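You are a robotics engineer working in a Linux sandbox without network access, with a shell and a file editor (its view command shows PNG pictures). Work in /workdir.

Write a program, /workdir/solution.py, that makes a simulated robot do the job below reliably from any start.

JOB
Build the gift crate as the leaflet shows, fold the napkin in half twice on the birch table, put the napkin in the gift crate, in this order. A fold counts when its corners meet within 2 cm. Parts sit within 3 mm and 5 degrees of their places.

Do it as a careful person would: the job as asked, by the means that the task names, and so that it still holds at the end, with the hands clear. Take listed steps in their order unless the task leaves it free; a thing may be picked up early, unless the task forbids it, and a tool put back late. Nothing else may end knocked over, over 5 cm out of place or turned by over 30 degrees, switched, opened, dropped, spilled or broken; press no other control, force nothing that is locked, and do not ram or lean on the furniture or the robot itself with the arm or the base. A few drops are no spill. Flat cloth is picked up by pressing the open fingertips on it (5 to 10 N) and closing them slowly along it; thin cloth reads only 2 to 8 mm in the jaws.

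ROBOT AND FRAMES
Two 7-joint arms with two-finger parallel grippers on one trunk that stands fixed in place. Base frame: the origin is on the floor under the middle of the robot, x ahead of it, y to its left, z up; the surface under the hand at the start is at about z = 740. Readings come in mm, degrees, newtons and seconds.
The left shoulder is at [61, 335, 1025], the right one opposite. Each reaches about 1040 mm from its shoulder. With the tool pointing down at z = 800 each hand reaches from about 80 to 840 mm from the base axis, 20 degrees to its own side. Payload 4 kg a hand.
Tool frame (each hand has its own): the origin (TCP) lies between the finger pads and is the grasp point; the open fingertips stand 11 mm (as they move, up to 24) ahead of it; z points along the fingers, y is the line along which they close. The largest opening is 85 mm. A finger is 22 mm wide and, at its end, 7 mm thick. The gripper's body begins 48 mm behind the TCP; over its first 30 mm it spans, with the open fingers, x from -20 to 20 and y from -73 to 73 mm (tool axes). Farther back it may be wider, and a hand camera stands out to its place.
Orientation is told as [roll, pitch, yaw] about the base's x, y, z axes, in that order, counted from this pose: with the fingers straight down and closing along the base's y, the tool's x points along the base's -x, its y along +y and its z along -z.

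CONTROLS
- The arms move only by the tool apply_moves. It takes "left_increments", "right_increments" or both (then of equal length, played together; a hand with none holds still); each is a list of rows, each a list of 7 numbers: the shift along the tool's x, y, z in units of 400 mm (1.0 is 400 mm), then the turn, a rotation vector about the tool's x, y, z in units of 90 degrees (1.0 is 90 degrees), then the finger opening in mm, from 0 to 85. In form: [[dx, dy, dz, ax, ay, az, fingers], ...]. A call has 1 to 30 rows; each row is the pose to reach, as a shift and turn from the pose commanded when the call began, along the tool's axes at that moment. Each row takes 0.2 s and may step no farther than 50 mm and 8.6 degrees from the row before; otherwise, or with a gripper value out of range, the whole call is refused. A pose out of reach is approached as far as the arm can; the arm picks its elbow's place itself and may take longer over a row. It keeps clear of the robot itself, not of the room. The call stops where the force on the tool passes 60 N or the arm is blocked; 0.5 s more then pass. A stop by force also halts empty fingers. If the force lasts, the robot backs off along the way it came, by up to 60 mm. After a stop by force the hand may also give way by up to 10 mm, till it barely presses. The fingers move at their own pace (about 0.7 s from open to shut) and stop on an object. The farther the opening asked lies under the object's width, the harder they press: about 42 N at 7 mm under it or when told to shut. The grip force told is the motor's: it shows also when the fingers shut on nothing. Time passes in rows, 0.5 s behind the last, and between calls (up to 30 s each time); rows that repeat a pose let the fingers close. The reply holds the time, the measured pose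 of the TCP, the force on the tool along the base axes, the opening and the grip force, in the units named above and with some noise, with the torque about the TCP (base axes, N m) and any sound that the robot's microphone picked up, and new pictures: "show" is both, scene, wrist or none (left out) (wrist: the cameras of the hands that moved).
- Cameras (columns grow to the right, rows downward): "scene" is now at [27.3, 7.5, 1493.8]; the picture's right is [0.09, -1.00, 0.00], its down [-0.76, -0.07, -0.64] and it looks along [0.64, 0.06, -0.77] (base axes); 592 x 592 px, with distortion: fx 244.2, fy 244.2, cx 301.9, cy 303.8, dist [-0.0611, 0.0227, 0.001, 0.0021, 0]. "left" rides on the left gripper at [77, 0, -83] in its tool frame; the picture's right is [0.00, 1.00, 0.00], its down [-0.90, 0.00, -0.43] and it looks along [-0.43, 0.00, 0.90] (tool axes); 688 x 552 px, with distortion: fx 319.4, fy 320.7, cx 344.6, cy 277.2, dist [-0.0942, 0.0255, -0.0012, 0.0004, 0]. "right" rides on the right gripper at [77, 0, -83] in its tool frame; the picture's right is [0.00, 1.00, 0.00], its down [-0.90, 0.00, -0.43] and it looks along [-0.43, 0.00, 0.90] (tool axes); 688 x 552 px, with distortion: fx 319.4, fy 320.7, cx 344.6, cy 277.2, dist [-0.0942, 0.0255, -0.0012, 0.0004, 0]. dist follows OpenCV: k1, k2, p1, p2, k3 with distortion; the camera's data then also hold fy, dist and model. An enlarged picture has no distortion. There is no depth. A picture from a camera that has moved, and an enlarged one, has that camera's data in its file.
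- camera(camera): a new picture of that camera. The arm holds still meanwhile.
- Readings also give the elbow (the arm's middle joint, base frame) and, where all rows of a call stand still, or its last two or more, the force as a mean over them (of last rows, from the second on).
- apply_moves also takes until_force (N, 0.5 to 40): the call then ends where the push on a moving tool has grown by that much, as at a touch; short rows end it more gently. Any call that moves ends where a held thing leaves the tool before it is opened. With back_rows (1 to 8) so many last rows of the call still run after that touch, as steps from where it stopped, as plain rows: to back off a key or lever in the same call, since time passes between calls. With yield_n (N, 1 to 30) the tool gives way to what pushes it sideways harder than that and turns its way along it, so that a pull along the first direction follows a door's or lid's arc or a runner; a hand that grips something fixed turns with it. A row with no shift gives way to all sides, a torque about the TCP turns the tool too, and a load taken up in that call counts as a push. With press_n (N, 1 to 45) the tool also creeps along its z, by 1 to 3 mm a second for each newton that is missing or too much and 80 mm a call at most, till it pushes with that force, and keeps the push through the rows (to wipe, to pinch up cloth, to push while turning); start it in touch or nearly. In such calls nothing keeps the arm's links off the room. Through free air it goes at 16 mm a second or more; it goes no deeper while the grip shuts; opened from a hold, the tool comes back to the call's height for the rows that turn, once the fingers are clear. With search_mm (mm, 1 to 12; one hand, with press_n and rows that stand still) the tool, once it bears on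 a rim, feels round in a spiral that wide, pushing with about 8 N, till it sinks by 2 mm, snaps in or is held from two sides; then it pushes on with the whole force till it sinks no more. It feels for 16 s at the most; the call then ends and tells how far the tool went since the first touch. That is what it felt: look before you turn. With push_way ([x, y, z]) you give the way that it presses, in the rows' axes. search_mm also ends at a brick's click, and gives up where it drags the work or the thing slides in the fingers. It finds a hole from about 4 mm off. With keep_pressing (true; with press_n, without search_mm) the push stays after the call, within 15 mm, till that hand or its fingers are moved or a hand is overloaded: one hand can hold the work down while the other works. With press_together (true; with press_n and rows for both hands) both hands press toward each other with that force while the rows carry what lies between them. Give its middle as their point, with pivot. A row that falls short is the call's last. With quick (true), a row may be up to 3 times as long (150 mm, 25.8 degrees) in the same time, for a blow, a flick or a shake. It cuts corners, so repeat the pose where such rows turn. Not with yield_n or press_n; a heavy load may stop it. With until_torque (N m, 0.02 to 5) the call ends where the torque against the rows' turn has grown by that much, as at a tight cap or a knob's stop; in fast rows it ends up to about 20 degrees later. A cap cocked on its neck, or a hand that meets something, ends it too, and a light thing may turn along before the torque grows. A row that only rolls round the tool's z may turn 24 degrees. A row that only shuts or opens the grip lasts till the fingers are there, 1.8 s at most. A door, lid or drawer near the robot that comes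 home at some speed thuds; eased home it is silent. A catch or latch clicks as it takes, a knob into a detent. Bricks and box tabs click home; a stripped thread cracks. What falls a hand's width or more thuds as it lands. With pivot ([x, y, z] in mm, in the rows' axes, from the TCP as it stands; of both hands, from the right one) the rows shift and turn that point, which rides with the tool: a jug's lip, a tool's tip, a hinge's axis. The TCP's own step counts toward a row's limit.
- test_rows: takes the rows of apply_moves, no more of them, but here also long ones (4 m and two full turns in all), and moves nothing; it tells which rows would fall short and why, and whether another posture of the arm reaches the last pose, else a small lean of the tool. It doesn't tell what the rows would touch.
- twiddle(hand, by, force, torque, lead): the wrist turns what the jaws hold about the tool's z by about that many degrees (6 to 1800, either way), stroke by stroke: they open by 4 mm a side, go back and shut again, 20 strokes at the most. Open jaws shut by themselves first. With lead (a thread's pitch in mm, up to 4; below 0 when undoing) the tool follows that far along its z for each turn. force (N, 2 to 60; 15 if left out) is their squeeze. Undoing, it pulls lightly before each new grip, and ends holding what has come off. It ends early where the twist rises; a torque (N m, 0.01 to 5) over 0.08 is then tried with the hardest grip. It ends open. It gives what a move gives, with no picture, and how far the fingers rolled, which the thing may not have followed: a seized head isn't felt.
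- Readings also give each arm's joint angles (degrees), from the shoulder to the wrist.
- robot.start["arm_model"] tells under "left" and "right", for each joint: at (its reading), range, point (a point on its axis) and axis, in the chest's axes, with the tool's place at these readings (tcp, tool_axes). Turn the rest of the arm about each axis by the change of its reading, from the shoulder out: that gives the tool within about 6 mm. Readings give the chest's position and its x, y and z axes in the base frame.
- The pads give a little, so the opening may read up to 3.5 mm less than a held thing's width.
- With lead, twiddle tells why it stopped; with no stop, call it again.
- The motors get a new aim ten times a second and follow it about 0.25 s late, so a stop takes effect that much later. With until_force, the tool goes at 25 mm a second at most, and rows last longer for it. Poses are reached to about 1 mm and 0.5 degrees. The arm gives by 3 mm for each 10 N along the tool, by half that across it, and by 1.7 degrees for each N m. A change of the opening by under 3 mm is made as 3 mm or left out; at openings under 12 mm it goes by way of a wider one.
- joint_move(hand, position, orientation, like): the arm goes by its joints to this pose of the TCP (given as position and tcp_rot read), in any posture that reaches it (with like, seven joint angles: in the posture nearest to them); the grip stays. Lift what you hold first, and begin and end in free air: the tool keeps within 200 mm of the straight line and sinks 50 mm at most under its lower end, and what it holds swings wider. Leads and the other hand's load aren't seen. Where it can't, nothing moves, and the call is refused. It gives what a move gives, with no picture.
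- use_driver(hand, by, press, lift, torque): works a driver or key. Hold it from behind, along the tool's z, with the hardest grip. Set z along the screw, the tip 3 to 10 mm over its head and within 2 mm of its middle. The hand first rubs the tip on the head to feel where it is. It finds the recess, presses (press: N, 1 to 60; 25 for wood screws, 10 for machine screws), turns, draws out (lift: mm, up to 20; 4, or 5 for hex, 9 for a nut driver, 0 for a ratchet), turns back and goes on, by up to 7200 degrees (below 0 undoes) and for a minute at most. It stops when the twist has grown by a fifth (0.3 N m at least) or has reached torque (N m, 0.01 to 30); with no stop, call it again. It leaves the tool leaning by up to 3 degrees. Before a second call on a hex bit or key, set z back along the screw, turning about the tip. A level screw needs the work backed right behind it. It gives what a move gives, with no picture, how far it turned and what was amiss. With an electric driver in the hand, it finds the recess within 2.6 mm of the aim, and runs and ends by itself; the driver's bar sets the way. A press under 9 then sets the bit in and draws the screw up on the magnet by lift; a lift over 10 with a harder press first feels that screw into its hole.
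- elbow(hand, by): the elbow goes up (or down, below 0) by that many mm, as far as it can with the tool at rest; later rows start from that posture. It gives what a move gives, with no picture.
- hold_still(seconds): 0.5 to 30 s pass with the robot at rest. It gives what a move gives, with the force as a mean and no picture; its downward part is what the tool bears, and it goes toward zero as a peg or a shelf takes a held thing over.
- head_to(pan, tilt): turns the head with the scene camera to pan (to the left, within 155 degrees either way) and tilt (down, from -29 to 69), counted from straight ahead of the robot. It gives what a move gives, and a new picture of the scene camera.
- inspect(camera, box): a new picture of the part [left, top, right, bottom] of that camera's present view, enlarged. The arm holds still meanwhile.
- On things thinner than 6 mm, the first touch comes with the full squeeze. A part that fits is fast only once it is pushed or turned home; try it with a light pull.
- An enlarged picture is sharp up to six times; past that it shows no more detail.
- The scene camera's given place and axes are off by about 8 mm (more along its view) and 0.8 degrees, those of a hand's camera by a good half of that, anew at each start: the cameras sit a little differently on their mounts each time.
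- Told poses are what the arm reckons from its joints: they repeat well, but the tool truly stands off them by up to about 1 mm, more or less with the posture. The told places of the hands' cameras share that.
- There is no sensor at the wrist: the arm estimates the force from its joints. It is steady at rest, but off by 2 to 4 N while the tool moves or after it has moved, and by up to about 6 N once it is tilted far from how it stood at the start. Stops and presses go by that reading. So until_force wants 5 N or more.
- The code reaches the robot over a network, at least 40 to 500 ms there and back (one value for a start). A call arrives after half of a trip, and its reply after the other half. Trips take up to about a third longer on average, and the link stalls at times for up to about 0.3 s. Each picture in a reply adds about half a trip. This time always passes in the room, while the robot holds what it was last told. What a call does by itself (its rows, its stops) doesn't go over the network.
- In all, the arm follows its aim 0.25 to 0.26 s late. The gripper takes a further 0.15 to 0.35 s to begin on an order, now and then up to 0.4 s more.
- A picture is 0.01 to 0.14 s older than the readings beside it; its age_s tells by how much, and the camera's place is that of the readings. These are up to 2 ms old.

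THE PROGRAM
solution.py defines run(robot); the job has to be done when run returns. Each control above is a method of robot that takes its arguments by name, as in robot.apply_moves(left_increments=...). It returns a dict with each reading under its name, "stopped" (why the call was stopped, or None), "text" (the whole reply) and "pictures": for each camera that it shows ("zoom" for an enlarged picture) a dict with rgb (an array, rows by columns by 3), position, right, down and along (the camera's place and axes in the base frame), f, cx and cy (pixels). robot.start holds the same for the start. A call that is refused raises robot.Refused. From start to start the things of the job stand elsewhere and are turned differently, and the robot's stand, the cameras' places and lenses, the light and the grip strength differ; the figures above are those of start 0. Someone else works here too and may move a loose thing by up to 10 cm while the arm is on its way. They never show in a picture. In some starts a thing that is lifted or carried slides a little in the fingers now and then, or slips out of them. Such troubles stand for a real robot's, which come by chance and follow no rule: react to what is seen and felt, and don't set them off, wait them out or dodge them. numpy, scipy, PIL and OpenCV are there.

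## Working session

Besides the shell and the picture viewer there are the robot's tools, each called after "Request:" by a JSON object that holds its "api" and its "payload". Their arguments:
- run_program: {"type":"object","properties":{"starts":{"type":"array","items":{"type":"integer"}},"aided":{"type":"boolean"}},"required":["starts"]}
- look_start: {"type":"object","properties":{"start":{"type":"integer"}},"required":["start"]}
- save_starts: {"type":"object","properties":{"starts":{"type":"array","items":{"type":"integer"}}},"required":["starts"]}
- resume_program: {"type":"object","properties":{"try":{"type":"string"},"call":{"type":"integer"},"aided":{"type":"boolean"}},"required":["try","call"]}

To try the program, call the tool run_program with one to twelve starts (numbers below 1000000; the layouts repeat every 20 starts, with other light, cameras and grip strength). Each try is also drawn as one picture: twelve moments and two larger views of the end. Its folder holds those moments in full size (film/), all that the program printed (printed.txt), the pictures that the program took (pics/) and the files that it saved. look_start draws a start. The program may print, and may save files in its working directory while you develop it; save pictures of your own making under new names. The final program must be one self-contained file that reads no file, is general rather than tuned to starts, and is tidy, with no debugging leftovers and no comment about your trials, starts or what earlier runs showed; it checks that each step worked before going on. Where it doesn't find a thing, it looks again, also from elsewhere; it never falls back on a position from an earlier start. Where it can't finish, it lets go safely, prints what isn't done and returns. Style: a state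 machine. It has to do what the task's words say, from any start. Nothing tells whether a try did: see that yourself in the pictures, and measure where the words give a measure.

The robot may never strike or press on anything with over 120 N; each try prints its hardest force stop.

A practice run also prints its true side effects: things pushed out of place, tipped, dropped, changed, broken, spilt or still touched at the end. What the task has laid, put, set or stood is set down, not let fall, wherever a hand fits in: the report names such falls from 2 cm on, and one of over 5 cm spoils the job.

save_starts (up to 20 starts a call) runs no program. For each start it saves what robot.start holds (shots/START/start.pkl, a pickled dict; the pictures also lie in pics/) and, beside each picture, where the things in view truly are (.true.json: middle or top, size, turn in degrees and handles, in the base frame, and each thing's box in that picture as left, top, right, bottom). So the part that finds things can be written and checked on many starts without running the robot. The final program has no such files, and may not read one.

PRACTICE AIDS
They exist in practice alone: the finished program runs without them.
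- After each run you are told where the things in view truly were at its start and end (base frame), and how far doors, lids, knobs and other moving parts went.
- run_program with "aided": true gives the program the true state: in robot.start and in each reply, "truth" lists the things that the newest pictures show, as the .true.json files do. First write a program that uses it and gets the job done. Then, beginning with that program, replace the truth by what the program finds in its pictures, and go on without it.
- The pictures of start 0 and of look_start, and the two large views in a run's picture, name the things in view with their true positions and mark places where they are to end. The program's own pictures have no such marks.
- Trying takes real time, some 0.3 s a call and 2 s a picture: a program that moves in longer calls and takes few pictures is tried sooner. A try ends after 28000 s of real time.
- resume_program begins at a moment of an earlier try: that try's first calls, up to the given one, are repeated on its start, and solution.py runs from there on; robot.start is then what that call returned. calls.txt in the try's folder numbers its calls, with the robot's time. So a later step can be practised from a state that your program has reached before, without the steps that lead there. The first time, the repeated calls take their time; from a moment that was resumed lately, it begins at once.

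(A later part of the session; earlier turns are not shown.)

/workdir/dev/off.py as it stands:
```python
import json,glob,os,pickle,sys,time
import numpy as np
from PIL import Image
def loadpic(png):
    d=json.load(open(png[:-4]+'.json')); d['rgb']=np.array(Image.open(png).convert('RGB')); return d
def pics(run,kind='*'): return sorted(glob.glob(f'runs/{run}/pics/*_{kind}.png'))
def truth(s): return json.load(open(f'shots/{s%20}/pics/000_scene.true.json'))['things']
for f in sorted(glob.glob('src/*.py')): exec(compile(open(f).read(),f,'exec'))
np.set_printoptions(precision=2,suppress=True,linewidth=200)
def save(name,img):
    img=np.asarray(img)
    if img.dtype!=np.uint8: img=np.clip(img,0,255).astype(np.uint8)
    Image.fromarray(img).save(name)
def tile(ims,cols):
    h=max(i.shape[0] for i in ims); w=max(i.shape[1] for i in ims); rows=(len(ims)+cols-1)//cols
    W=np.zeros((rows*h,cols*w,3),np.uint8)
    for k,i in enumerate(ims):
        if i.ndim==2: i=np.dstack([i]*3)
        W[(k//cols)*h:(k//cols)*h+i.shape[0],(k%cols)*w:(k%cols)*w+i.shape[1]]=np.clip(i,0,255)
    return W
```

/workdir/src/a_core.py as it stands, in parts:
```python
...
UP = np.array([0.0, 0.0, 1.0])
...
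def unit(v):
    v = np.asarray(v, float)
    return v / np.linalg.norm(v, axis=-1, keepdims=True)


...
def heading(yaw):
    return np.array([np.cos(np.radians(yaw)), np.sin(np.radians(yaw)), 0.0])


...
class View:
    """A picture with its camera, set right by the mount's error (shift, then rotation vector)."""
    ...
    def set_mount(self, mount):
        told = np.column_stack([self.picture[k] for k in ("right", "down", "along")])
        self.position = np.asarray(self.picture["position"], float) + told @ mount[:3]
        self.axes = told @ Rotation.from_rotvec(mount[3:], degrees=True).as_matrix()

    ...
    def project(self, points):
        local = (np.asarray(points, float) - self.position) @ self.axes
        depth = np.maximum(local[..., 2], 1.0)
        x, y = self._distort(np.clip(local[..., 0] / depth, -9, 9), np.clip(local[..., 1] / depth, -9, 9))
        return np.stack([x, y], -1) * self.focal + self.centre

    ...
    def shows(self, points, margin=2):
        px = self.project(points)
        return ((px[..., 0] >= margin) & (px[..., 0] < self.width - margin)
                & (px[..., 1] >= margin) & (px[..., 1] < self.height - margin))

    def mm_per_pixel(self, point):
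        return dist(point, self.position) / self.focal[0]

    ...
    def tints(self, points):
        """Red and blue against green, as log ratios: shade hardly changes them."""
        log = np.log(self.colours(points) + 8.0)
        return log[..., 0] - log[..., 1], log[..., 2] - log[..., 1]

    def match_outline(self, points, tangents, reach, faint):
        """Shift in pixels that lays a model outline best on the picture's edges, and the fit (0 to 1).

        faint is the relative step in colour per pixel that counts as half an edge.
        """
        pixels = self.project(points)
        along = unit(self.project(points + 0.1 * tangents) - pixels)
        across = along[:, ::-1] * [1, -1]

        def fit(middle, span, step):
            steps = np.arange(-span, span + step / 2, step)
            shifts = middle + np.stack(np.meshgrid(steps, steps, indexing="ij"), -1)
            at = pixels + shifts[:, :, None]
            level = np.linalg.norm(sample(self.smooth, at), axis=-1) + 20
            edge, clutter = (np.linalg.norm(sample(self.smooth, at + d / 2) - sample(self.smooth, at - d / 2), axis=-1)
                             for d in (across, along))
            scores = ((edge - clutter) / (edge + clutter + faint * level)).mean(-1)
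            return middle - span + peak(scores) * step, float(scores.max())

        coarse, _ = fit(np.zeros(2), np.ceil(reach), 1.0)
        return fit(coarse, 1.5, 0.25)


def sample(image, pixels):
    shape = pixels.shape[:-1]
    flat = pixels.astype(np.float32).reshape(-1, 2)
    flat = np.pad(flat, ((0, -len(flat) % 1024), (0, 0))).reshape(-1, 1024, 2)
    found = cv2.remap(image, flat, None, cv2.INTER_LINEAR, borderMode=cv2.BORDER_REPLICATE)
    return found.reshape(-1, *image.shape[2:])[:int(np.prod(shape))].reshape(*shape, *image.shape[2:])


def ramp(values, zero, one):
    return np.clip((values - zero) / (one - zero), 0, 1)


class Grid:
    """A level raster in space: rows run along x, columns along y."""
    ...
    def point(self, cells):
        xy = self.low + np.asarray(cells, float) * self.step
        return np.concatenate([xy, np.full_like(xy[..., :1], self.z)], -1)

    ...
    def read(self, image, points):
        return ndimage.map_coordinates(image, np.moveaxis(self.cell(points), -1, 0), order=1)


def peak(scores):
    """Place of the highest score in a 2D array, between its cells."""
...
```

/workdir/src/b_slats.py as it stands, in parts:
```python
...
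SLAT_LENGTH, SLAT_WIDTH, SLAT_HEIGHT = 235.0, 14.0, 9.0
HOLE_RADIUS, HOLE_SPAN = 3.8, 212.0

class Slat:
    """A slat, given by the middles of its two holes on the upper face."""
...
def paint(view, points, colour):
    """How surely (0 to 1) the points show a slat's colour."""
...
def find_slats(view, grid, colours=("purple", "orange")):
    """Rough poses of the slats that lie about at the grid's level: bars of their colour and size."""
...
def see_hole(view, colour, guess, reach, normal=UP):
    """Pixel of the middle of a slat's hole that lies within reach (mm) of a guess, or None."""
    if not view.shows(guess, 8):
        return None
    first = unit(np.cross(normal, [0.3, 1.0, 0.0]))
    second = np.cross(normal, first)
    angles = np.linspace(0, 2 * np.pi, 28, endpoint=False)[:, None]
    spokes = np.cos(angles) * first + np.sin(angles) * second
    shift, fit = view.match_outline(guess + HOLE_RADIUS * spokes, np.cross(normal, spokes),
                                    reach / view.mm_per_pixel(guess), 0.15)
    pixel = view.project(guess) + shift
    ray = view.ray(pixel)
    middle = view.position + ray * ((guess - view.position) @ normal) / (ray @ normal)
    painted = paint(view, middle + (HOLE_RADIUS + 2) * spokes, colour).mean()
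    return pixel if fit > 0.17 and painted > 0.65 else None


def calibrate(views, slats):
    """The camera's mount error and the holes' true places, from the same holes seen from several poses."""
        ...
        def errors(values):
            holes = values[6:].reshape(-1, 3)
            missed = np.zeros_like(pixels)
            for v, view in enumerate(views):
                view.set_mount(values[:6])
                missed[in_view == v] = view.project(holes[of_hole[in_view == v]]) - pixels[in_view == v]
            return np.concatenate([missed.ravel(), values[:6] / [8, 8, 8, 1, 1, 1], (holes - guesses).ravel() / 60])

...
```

```bash
cd /workdir; python3 - <<'EOF'
s=open('src/a_core.py').read()
a=s.index("    def match_outline("); b=s.index("def sample(")
s=s[:a]+'''    def outline_fit(self, points, tangents, shifts, faint):
        """How well (up to 1) a model outline lies on the picture's edges, for each shift in pixels.

        faint is the relative step in colour per pixel that counts as half an edge.
        """
        pixels = self.project(points)
        along = unit(self.project(points + 0.1 * tangents) - pixels)
        at = pixels + shifts[..., None, :]
        level = np.linalg.norm(sample(self.smooth, at), axis=-1) + 20
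        edge, clutter = (np.linalg.norm(sample(self.smooth, at + d / 2) - sample(self.smooth, at - d / 2), axis=-1)
                         for d in (along[:, ::-1] * [1, -1], along))
        return ((edge - clutter) / (edge + clutter + faint * level)).mean(-1)


def square_of_shifts(span, step):
    steps = np.arange(-span, span + step / 2, step)
    return np.stack(np.meshgrid(steps, steps, indexing="ij"), -1)


'''+s[b:]
open('src/a_core.py','w').write(s)
s=open('src/b_slats.py').read()
s=s.replace("3.8, 212.0","3.8, 208.0")
s=s.replace('''    shift, fit = view.match_outline(guess + HOLE_RADIUS * spokes, np.cross(normal, spokes),
                                    reach / view.mm_per_pixel(guess), 0.15)
''','''    shift = np.zeros(2)
    for span, step in ((np.ceil(reach / view.mm_per_pixel(guess)), 1.0), (1.5, 0.25)):
        fits = view.outline_fit(guess + HOLE_RADIUS * spokes, np.cross(normal, spokes),
                                shift + square_of_shifts(span, step), 0.15)
        shift = shift - span + peak(fits) * step
''').replace("fit > 0.17 and","fits.max() > 0.17 and")
s=s.replace('''            return np.concatenate([missed.ravel(), values[:6] / [8, 8, 8, 1, 1, 1], (holes - guesses).ravel() / 60])''','''            spans = np.linalg.norm(holes[::2] - holes[1::2], axis=1) - HOLE_SPAN
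            return np.concatenate([missed.ravel(), spans, values[:6] / [8, 8, 8, 1, 1, 1],
                                   (holes - guesses).ravel() / 60])''')
open('src/b_slats.py','w').write(s)
EOF
cat > src/c_crate.py <<'EOF'


# ---------------------------------------------------------------- seeing the crate

BASE_SIDE, BASE_HEIGHT = 236.0, 11.0
PEG_RADIUS, PEG_HEIGHT, PEG_TIP_RADIUS, PEG_TAPER = 2.8, 49.0, 1.4, 4.0

# The leaflet's steps 2 to 6, slat by slat: colour, layer, and the side's direction from the crate's middle.
LEAFLET = [(colour, layer, side)
           for layer, colour in enumerate(("purple", "orange", "purple", "orange", "purple"))
           for side in ((0, 180) if colour == "purple" else (90, 270))]


class Crate:
    """The crate's base: the middle of its upper face, and its turn (0 when square to the robot)."""

    def __init__(self, middle, yaw):
        self.middle, self.yaw = np.array(middle, float), float(yaw)

    def pegs(self):
        return np.array([self.middle + heading(self.yaw + 45 + 90 * k) * HOLE_SPAN / np.sqrt(2) for k in range(4)])

    def place_of(self, step):
        colour, layer, side = LEAFLET[step]
        middle = self.middle + heading(self.yaw + side) * HOLE_SPAN / 2 + UP * SLAT_HEIGHT * (layer + 1)
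        return Slat(colour, [middle + heading(self.yaw + side + 90) * HOLE_SPAN / 2 * end for end in (-1, 1)])

    def covers(self, points, margin=0.0):
        offset = np.asarray(points)[..., :2] - self.middle[:2]
        return np.maximum(*(abs(offset @ heading(self.yaw + a)[:2]) for a in (0, 90))) < BASE_SIDE / 2 + margin


def slid_mean(image, offsets):
    """For each cell, the mean of the image at these offsets (in cells) from it."""
    offsets = np.round(offsets).astype(int)
    pad = int(abs(offsets).max())
    wide = np.pad(image, pad)
    rows, columns = image.shape
    return sum(wide[pad + r:pad + r + rows, pad + c:pad + c + columns] for r, c in offsets) / len(offsets)


def find_crate(view, grid, built, about_yaw):
    """Rough pose of the crate, by its base's outline or the slats already on it, and the fit (up to 1)."""
    colours = view.colours(grid.points)
    red, blue = view.tints(grid.points)
    seen = view.shows(grid.points)
    light = colours.sum(-1) > 0.45 * np.percentile(colours.sum(-1)[seen], 80)
    wood = (seen & light & (red > 0.03) & (red < 0.33) & (blue < -0.1)).astype(np.float32)
    wood = cv2.blur(wood, (int(130 / grid.step),) * 2, borderType=cv2.BORDER_CONSTANT)
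    slopes = np.array(np.gradient(colours, axis=(0, 1))) / (colours.mean(-1, keepdims=True) + 12)
    steps = range(max(0, built - 4), built)
    paints = [paint(view, grid.points + UP * SLAT_HEIGHT * (LEAFLET[s][1] + 1), LEAFLET[s][0]) for s in steps]
    shares = np.linspace(0.04, 0.96, 12)[:, None]
    best = (-1.0, None)
    for yaw in about_yaw + np.arange(-45, 45, 1.5):
        terms = []
        for step, painted in zip(steps, paints):
            holes = Crate(np.zeros(3), yaw).place_of(step).holes[:, :2]
            terms.append(slid_mean(painted, (holes[0] + (holes[1] - holes[0]) * shares) / grid.step))
        for side in range(0, 360, 90) if built < 3 else ():
            out, along = heading(yaw + side)[:2], heading(yaw + side + 90)[:2]
            edge, clutter = (np.linalg.norm(slopes[0] * d[0] + slopes[1] * d[1], axis=-1) for d in (out, along))
            edges = seen * (edge - clutter) / (edge + clutter + 0.05)
            terms.append(slid_mean(edges, (out / 2 + along * (shares - 0.5)) * BASE_SIDE / grid.step))
        fits = (np.mean(terms, 0) * 2 + np.min(terms, 0)) / 3 * ramp(wood, 0.3, 0.7)
        if fits.max() > best[0]:
            best = (float(fits.max()), Crate(grid.point(peak(fits)), yaw))
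    return best[1], best[0]


def peg_outline(view, foot, covered):
    """Points and tangents of what the camera sees of a peg above the height that slats cover."""
    toward = unit((view.position - foot) * [1, 1, 0])
    aside = np.cross(UP, toward)
    angles = np.linspace(0, 2 * np.pi, 20, endpoint=False)[:, None]
    spokes = np.cos(angles) * toward + np.sin(angles) * aside
    points, tangents = [foot + UP * PEG_HEIGHT + PEG_TIP_RADIUS * spokes], [np.cross(UP, spokes)]
    heights = np.linspace(covered + 1, PEG_HEIGHT - PEG_TAPER, 14)[:, None]
    for side in (-1, 1):
        points.append(foot + side * PEG_RADIUS * aside + UP * heights)
        tangents.append(np.tile(UP, (len(heights), 1)))
    return np.concatenate(points), np.concatenate(tangents)


def fit_crate(views, crate, built, reach):
    """The crate's exact pose from its pegs, within reach (mm) of a guess, and each peg's fit."""
    covered = SLAT_HEIGHT * ((built + 1) // 2)
    maps = []
    for k, foot in enumerate(crate.pegs()):
        tip = foot + UP * PEG_HEIGHT
        for view in views:
            if view.shows(np.array([tip, foot + UP * covered]), 6).all():
                span = np.ceil(1.6 * reach / view.mm_per_pixel(tip))
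                step = max(0.5, span / 30)
                fits = view.outline_fit(*peg_outline(view, foot, covered), square_of_shifts(span, step), 0.03)
                maps.append((k, view, span, step, fits))
    if not maps:
        return crate, np.zeros(4)
    arms = crate.pegs() - crate.middle

    def peg_fits(changes):
        found = np.zeros((4, len(changes)))
        for k, view, span, step, fits in maps:
            tip = crate.pegs()[k] + UP * PEG_HEIGHT
            moved = changes * [1, 1, 0] + changes[:, 2:] * unit(np.cross(UP, arms[k]))
            cells = (view.project(tip + moved) - view.project(tip) + span) / step
            found[k] += ndimage.map_coordinates(fits, cells.T, order=1) / sum(m[0] == k for m in maps)
        return found

    change = np.zeros(3)
    for span, step in ((reach, max(0.4, reach / 16)), (0.7, 0.1)):
        changes = change + np.array(list(itertools.product(np.arange(-span, span + step / 2, step), repeat=3)))
        change = changes[np.argmax(peg_fits(changes).sum(0))]
    yaw = crate.yaw + np.degrees(change[2] / np.linalg.norm(arms[0]))
    return Crate(crate.middle + change * [1, 1, 0], yaw), peg_fits(change[None])[:, 0]
EOF
cat > /tmp/t.py <<'EOF'
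exec(open('dev/off.py').read())
M={}; ims=[]
for run in ['008_start21']+[f'009_start{s}' for s in (25,12,36,18,10)]:
    P=pics(run,'right')[1:]
    V=[View(loadpic(p)) for p in P]
    sl=find_slats(V[0],Grid((180,-700),(880,-100),755,2))
    mount,gp,missed,places,good=calibrate(V[:6],sl)
    for v in V: v.set_mount(mount)
    z=np.median(gp[:,2])-17; M[run]=(mount,z)
    T=[t for t in truth(int(run.split('start')[1])) if t['name']=='gift crate'][0]
    t=time.time()
    c,f=find_crate(V[6],Grid((200,-450),(720,250),z+11,2),0,0)
    print(run,'z %.1f'%z,'err',np.percentile(missed,[50,95]),'coarse',c.middle[:2]-T['centre'][:2],c.yaw-90-T['yaw'],'%.2f'%f,'t %.1f'%(time.time()-t))
    Z=[View(loadpic(p),mount) for p in pics(run,'zoom')]
    for name,vs in (('nat',[V[7]]),('z1',Z[:1]),('z4',Z[1:5]),('nat',[V[8]]),('z1',Z[5:6]),('z4',Z[6:])):
        c2,f=fit_crate(vs,c,0,6); c2,f=fit_crate(vs,c2,0,2)
        print('   ',name,c2.middle[:2]-T['centre'][:2],'%.2f'%(c2.yaw-90-T['yaw']),f)
        if name=='z4' and len(ims)<12:
            for v in vs[:2]:
                im=v.rgb.copy()
                for foot in c2.pegs():
                    for p in v.project(peg_outline(v,foot,0)[0]):
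                        if 0<p[0]<688 and 0<p[1]<552: cv2.circle(im,(int(round(p[0])),int(round(p[1]))),1,(255,0,0),-1)
                ims.append(im[100:450,140:540])
pickle.dump(M,open('dev/mounts.pkl','wb'))
save('v/a.png',tile(ims,4))
EOF
python3 /tmp/t.py
```

```text
008_start21 z 739.7 err [0.13 0.28] coarse [ 1.78 -0.88] -0.5 0.38 t 1.9
    nat [ 1.48 -0.48] -0.31 [0.59 0.51 0.37 0.42]
    z1 [ 1.28 -0.48] -0.31 [0.65 0.6  0.53 0.54]
    z4 [ 1.28 -0.58] -0.31 [0.33 0.35 0.43 0.42]
    nat [ 1.28 -0.58] -0.27 [0.46 0.57 0.5  0.57]
    z1 [ 1.28 -0.48] -0.31 [0.53 0.58 0.58 0.56]
    z4 [ 1.18 -0.48] -0.27 [0.31 0.49 0.39 0.26]
009_start25 z 740.2 err [0.15 0.35] coarse [0.91 0.28] 1.0 0.48 t 1.6
    nat [1.01 0.08] 0.53 [0.51 0.54 0.4  0.54]
    z1 [1.01 0.18] 0.49 [0.54 0.57 0.51 0.63]
    z4 [0.91 0.18] 0.49 [0.37 0.48 0.52 0.56]
    nat [ 1.11 -0.32] 0.53 [0.51 0.53 0.45 0.56]
    z1 [ 1.21 -0.32] 0.53 [0.58 0.59 0.54 0.61]
    z4 [ 1.21 -0.32] 0.49 [0.41 0.47 0.46 0.45]
009_start12 z 740.6 err [0.28 0.59] coarse [ 3.07 -0.01] 0.0 0.53 t 1.5
    nat [ 2.77 -0.91] 0.08 [0.67 0.6  0.58 0.56]
    z1 [ 2.67 -0.51] 0.08 [0.66 0.63 0.58 0.66]
    z4 [ 2.57 -0.51] 0.12 [0.36 0.43 0.5  0.51]
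    nat [ 2.37 -0.71] 0.12 [0.52 0.52 0.56 0.53]
    z1 [ 2.37 -0.61] 0.12 [0.59 0.56 0.66 0.55]
    z4 [ 2.37 -0.71] 0.08 [0.39 0.47 0.61 0.42]
009_start36 z 740.1 err [0.17 0.35] coarse [ 1.35 -0.09] 0.5 0.50 t 1.5
    nat [1.35 0.31] 0.42 [0.52 0.55 0.48 0.49]
    z1 [1.45 0.21] 0.42 [0.55 0.54 0.59 0.61]
    z4 [1.35 0.31] 0.38 [0.38 0.51 0.57 0.42]
    nat [1.35 0.61] 0.42 [0.49 0.58 0.61 0.43]
    z1 [1.35 0.31] 0.42 [0.55 0.6  0.63 0.5 ]
    z4 [1.35 0.41] 0.42 [0.45 0.55 0.55 0.38]
009_start18 z 739.7 err [0.22 0.52] coarse [ 0.82 -1.02] -0.5 0.51 t 1.6
    nat [ 0.72 -0.72] -0.07 [0.63 0.57 0.63 0.5 ]
    z1 [ 0.82 -0.52] -0.11 [0.62 0.54 0.62 0.64]
    z4 [ 0.72 -0.52] -0.07 [0.29 0.48 0.57 0.35]
    nat [ 0.92 -1.32] -0.11 [0.42 0.5  0.58 0.51]
    z1 [ 1.02 -1.32] -0.07 [0.52 0.53 0.6  0.52]
    z4 [ 0.92 -1.32] -0.11 [0.25 0.47 0.55 0.28]
009_start10 z 739.7 err [0.16 0.37] coarse [0.9  1.23] 0.5 0.48 t 1.8
    nat [0.7  1.13] 0.42 [0.48 0.4  0.45 0.46]
    z1 [0.6  1.03] 0.50 [0.45 0.52 0.42 0.62]
    z4 [0.7  1.13] 0.46 [0.37 0.29 0.38 0.57]
    nat [0.4  1.13] 0.54 [0.47 0.56 0.52 0.5 ]
    z1 [0.4  1.13] 0.54 [0.51 0.57 0.54 0.56]
    z4 [0.4  1.23] 0.54 [0.36 0.45 0.47 0.33]
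```

View /workdir/v/a.png

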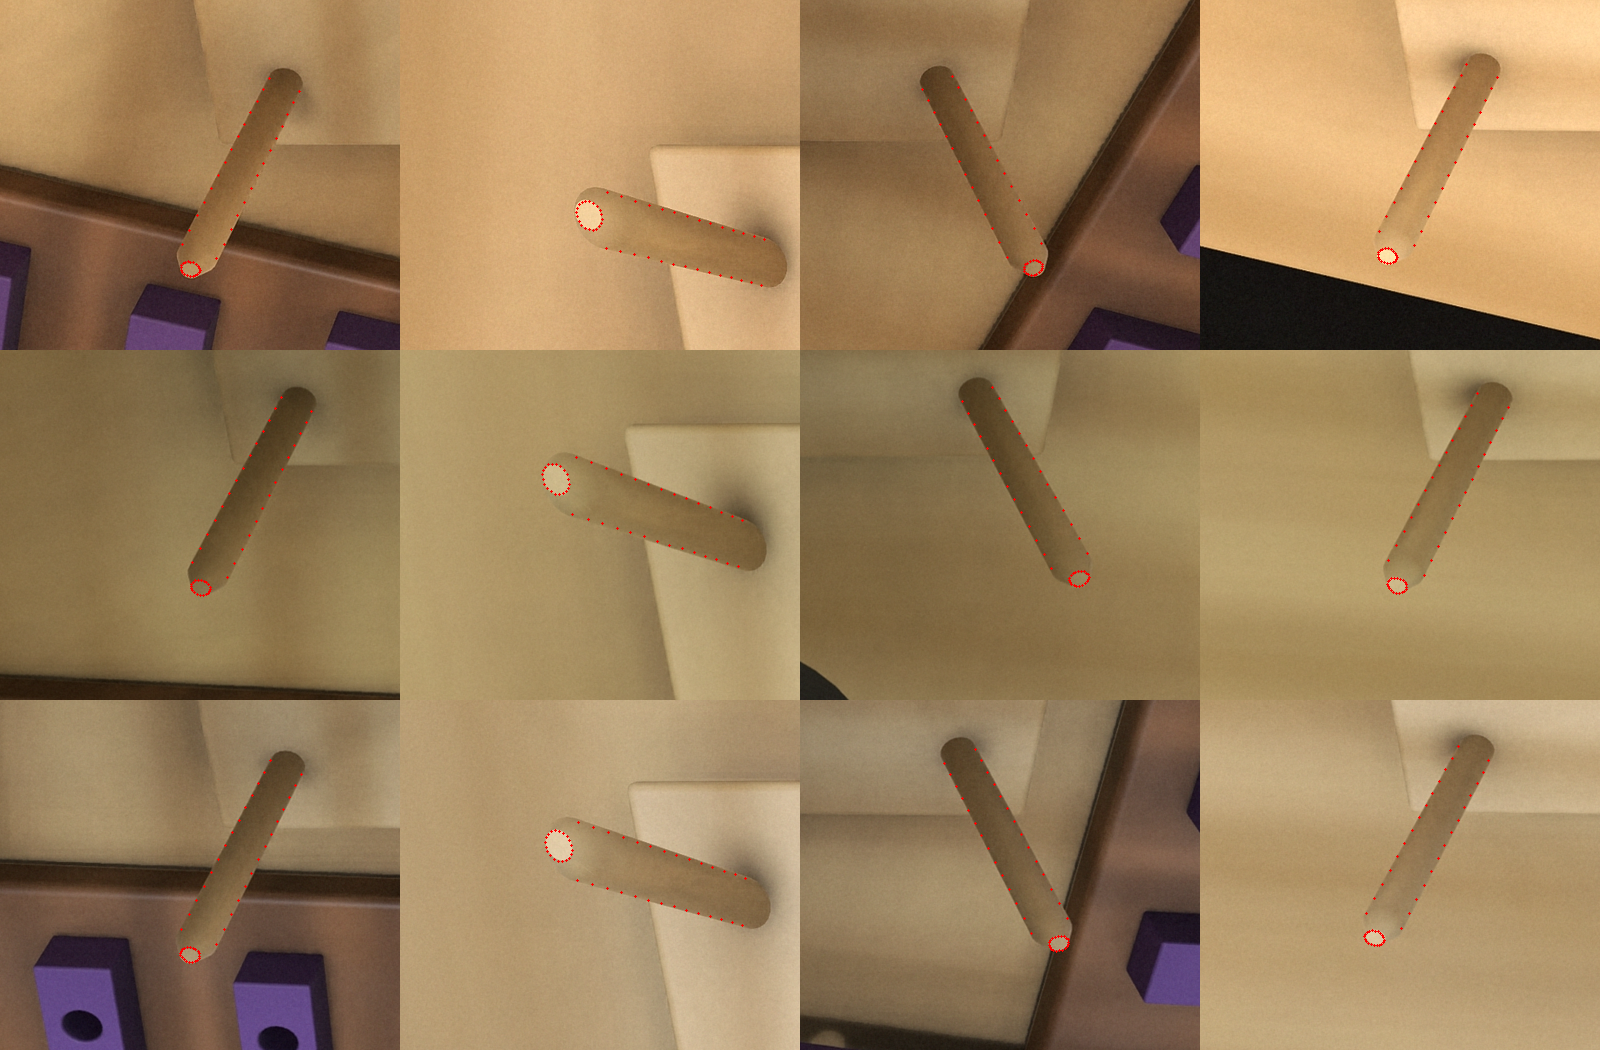

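```bash
cd /workdir && cat src/a_core.py
```

```text
"""Builds the gift crate, folds the napkin twice on the table and lays it in the crate.

Lengths are in mm and angles in degrees, in the base frame unless said otherwise.
"""
import itertools

import cv2
import numpy as np
from scipy import ndimage, optimize
from scipy.spatial.transform import Rotation

UP = np.array([0.0, 0.0, 1.0])
TOOL_DOWN = np.diag([-1.0, 1.0, -1.0])


class Trouble(Exception):
    """A step cannot be carried out."""


# ---------------------------------------------------------------- geometry

def unit(v):
    v = np.asarray(v, float)
    return v / np.linalg.norm(v, axis=-1, keepdims=True)


def dist(a, b):
    return float(np.linalg.norm(np.asarray(a, float) - np.asarray(b, float)))


def heading(yaw):
    return np.array([np.cos(np.radians(yaw)), np.sin(np.radians(yaw)), 0.0])


def yaw_of(v):
    return float(np.degrees(np.arctan2(v[1], v[0])))


def nearest_turn(angle, to, period=360.0):
    """The angle, give or take whole periods, that lies nearest to another."""
    return to + (angle - to + period / 2) % period - period / 2


def at_height(p, z):
    return np.array([p[0], p[1], z], float)


def turn(axis, angle):
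    return Rotation.from_rotvec(unit(axis) * angle, degrees=True).as_matrix()


def tool_axes(yaw, lean=0.0):
    """Fingers down and turned by yaw; a lean above 0 tips the hand toward its camera's side."""
    return turn(UP, yaw) @ turn([0, 1, 0], -lean) @ TOOL_DOWN


def fingertip_reach(opening):
    """How far the fingertips stand ahead of the TCP."""
    return float(np.interp(opening, [0, 14, 26, 40, 60, 85], [24.0, 24.4, 23.9, 22.4, 18.8, 11.0]))


# ---------------------------------------------------------------- pictures

class View:
    """A picture with its camera, set right by the mount's error (shift, then rotation vector)."""

    def __init__(self, picture, mount=np.zeros(6)):
        self.picture = picture
        self.rgb = np.asarray(picture["rgb"])
        self.height, self.width = self.rgb.shape[:2]
        self.set_mount(mount)
        self.focal = np.array([picture["f"], picture.get("fy", picture["f"])], float)
        self.centre = np.array([picture["cx"], picture["cy"]], float) - 0.5
        self.distortion = np.array(picture.get("dist", np.zeros(5)), float)
        self.smooth = cv2.GaussianBlur(self.rgb.astype(np.float32), (0, 0), 0.8)

    def set_mount(self, mount):
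        told = np.column_stack([self.picture[k] for k in ("right", "down", "along")])
        self.position = np.asarray(self.picture["position"], float) + told @ mount[:3]
        self.axes = told @ Rotation.from_rotvec(mount[3:], degrees=True).as_matrix()

    def _distort(self, x, y):
        k1, k2, p1, p2, k3 = self.distortion
        r2 = x * x + y * y
        gain = 1 + r2 * (k1 + r2 * (k2 + r2 * k3))
        return (x * gain + 2 * p1 * x * y + p2 * (r2 + 2 * x * x),
                y * gain + p1 * (r2 + 2 * y * y) + 2 * p2 * x * y)

    def project(self, points):
        local = (np.asarray(points, float) - self.position) @ self.axes
        depth = np.maximum(local[..., 2], 1.0)
        x, y = self._distort(np.clip(local[..., 0] / depth, -9, 9), np.clip(local[..., 1] / depth, -9, 9))
        return np.stack([x, y], -1) * self.focal + self.centre

    def ray(self, pixels):
        seen = (np.asarray(pixels, float) - self.centre) / self.focal
        ideal = seen.copy()
        for _ in range(12):
            ideal += seen - np.stack(self._distort(ideal[..., 0], ideal[..., 1]), -1)
        return unit(np.concatenate([ideal, np.ones_like(ideal[..., :1])], -1) @ self.axes.T)

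    def on_level(self, pixels, z):
        rays = self.ray(pixels)
        return self.position + rays * ((z - self.position[2]) / rays[..., 2:])

    def shows(self, points, margin=2):
        px = self.project(points)
        return ((px[..., 0] >= margin) & (px[..., 0] < self.width - margin)
                & (px[..., 1] >= margin) & (px[..., 1] < self.height - margin))

    def mm_per_pixel(self, point):
        return dist(point, self.position) / self.focal[0]

    def colours(self, points):
        return sample(self.smooth, self.project(points))

    def tints(self, points):
        """Red and blue against green, as log ratios: shade hardly changes them."""
        log = np.log(self.colours(points) + 8.0)
        return log[..., 0] - log[..., 1], log[..., 2] - log[..., 1]

    def outline_fit(self, points, tangents, shifts, faint):
        """How well (up to 1) a model outline lies on the picture's edges, for each shift in pixels.

        faint is the relative step in colour per pixel that counts as half an edge.
        """
        pixels = self.project(points)
        along = unit(self.project(points + 0.1 * tangents) - pixels)
        at = pixels + shifts[..., None, :]
        level = np.linalg.norm(sample(self.smooth, at), axis=-1) + 20
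        edge, clutter = (np.linalg.norm(sample(self.smooth, at + d / 2) - sample(self.smooth, at - d / 2), axis=-1)
                         for d in (along[:, ::-1] * [1, -1], along))
        return ((edge - clutter) / (edge + clutter + faint * level)).mean(-1)


def square_of_shifts(span, step):
    steps = np.arange(-span, span + step / 2, step)
    return np.stack(np.meshgrid(steps, steps, indexing="ij"), -1)


def sample(image, pixels):
    shape = pixels.shape[:-1]
    flat = pixels.astype(np.float32).reshape(-1, 2)
    flat = np.pad(flat, ((0, -len(flat) % 1024), (0, 0))).reshape(-1, 1024, 2)
    found = cv2.remap(image, flat, None, cv2.INTER_LINEAR, borderMode=cv2.BORDER_REPLICATE)
    return found.reshape(-1, *image.shape[2:])[:int(np.prod(shape))].reshape(*shape, *image.shape[2:])


def ramp(values, zero, one):
    return np.clip((values - zero) / (one - zero), 0, 1)


class Grid:
    """A level raster in space: rows run along x, columns along y."""

    def __init__(self, low, high, z, step):
        self.low, self.z, self.step = np.array(low[:2], float), z, step
        x, y = np.meshgrid(np.arange(low[0], high[0], step), np.arange(low[1], high[1], step), indexing="ij")
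        self.points = np.stack([x, y, np.full_like(x, z, dtype=float)], -1)
        self.shape = x.shape

    def point(self, cells):
        xy = self.low + np.asarray(cells, float) * self.step
        return np.concatenate([xy, np.full_like(xy[..., :1], self.z)], -1)

    def cell(self, points):
        return (np.asarray(points, float)[..., :2] - self.low) / self.step

    def read(self, image, points):
        return ndimage.map_coordinates(image, np.moveaxis(self.cell(points), -1, 0), order=1)


def peak(scores):
    """Place of the highest score in a 2D array, between its cells."""
    best = np.array(np.unravel_index(np.argmax(scores), scores.shape))
    place = best.astype(float)
    for axis, step in enumerate(np.eye(2, dtype=int)):
        if 0 < best[axis] < scores.shape[axis] - 1:
            a, b, c = (scores[tuple(best + k * step)] for k in (-1, 0, 1))
            place[axis] += 0.5 * (a - c) / min(a - 2 * b + c, -1e-9)
    return place


# ---------------------------------------------------------------- arms

class Hand:
    """One arm with its gripper and camera. Moves are planned from the measured pose."""

    def __init__(self, robot, side):
        self.robot, self.side = robot, side
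        self.sign = 1 if side == "left" else -1
        self.shoulder = np.array(robot.start["arm_model"][side]["point"][1]) + robot.start["chest position"]
        self.mount = np.zeros(6)
        self.note(robot.start)
        self.opening = min(self.width, 85.0)

    def note(self, reply):
        self.position = np.array(reply[self.side + "_position"], float)
        self.axes = Rotation.from_euler("xyz", reply[self.side + "_tcp_rot"], degrees=True).as_matrix() @ TOOL_DOWN
        self.width = reply[self.side + "_grip_width"]
        self.joints = reply[self.side + "_joint angles"]
        self.stopped = reply["stopped"]
        self.reply = reply

    @property
    def yaw(self):
        """Yaw, counted within the range that this arm's wrist turns through."""
        return nearest_turn(yaw_of(self.axes[:, 1]) - 90, 140 * self.sign)

    def reaches(self, position, axes, margin=0.0):
        wrist = np.asarray(position) - 309.5 * axes[:, 2]
        return 255 + margin < dist(wrist, self.shoulder) < 722 - margin

    def path(self, position, axes, step=40.0, swing=8.0, count=None):
        """Poses along the straight way to a pose; the wrist turns the way its range allows."""
        yaw = nearest_turn(yaw_of(axes[:, 1]) - 90, 140 * self.sign)
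        spin = yaw - self.yaw
        rest = Rotation.from_matrix(self.axes.T @ turn(UP, -spin) @ axes).as_rotvec(degrees=True)
        count = count or int(max(1, np.ceil(dist(position, self.position) / step),
                                 np.ceil((abs(spin) + np.linalg.norm(rest)) / swing)))
        return [(self.position + (position - self.position) * t,
                 turn(UP, spin * t) @ self.axes @ Rotation.from_rotvec(rest * t, degrees=True).as_matrix())
                for t in np.arange(1, count + 1) / count]

    def row(self, pose, opening=None):
        shift = self.axes.T @ (pose[0] - self.position) / 400
        spin = Rotation.from_matrix(self.axes.T @ pose[1]).as_rotvec(degrees=True) / 90
        return [float(v) for v in (*shift, *spin, self.opening if opening is None else opening)]

    def follow(self, poses, **options):
        """Goes through the poses; tells whether the last one was commanded without a stop."""
        for first in range(0, len(poses), 20):
            rows = [self.row(pose) for pose in poses[first:first + 20]]
            self.note(self.robot.apply_moves(**{self.side + "_increments": rows}, **options))
            if self.stopped:
                return False
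        return True

    def move(self, position=None, axes=None, opening=None, step=40.0, **options):
        if opening is not None:
            self.opening = opening
        position = self.position if position is None else np.asarray(position, float)
        return self.follow(self.path(position, self.axes if axes is None else axes, step), **options)

    def settle(self, position, axes, within=0.6):
        """Small corrections until the pose is met closely."""
        for _ in range(4):
            if not self.move(position, axes):
                return False
            off = Rotation.from_matrix(self.axes.T @ axes).magnitude()
            if dist(self.position[:2], position[:2]) < within and np.degrees(off) < 0.3:
                break
        return True

    def rise(self, z, step=40.0):
        return self.position[2] >= z - 3 or self.move(at_height(self.position, z), step=step)

    def grip(self, opening):
        self.opening = opening
        return self.follow([(self.position, self.axes)] * 3)

    def take_posture(self, position, yaw):
        """Goes to a pose with the elbow up and out, and the wrist's range centred as planned."""
        bearing = yaw_of(position - self.shoulder) * self.sign
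        like = [-bearing - 20, 25, -30, 95, 15, 62, float(np.clip(165 + bearing - self.sign * yaw, -170, 170))]
        self.note(self.robot.joint_move(hand=self.side, position=[float(v) for v in position],
                                        orientation=[0.0, 0.0, float(nearest_turn(yaw, 0))], like=like))

    def look(self):
        return View(self.robot.camera(camera=self.side)["pictures"][self.side], self.mount)

    def look_closer(self, view, points, margin=12):
        reply = self.robot.inspect(camera=self.side, box=box_round(view, points, margin))
        return View(reply["pictures"]["zoom"], self.mount)


def box_round(view, points, margin):
    """A box of the picture's own shape that takes in the points as far as the picture goes."""
    px = view.project(points).reshape(-1, 2)
    size = np.array([view.width, view.height], float)
    low, high = px.min(0) - margin, px.max(0) + margin
    half = size / 2 * np.clip(((high - low) / size).max(), 1 / 6, 1)
    middle = np.clip((low + high) / 2, half, size - half)
    return [int(round(v)) for v in (*(middle - half), *(middle + half))]
```

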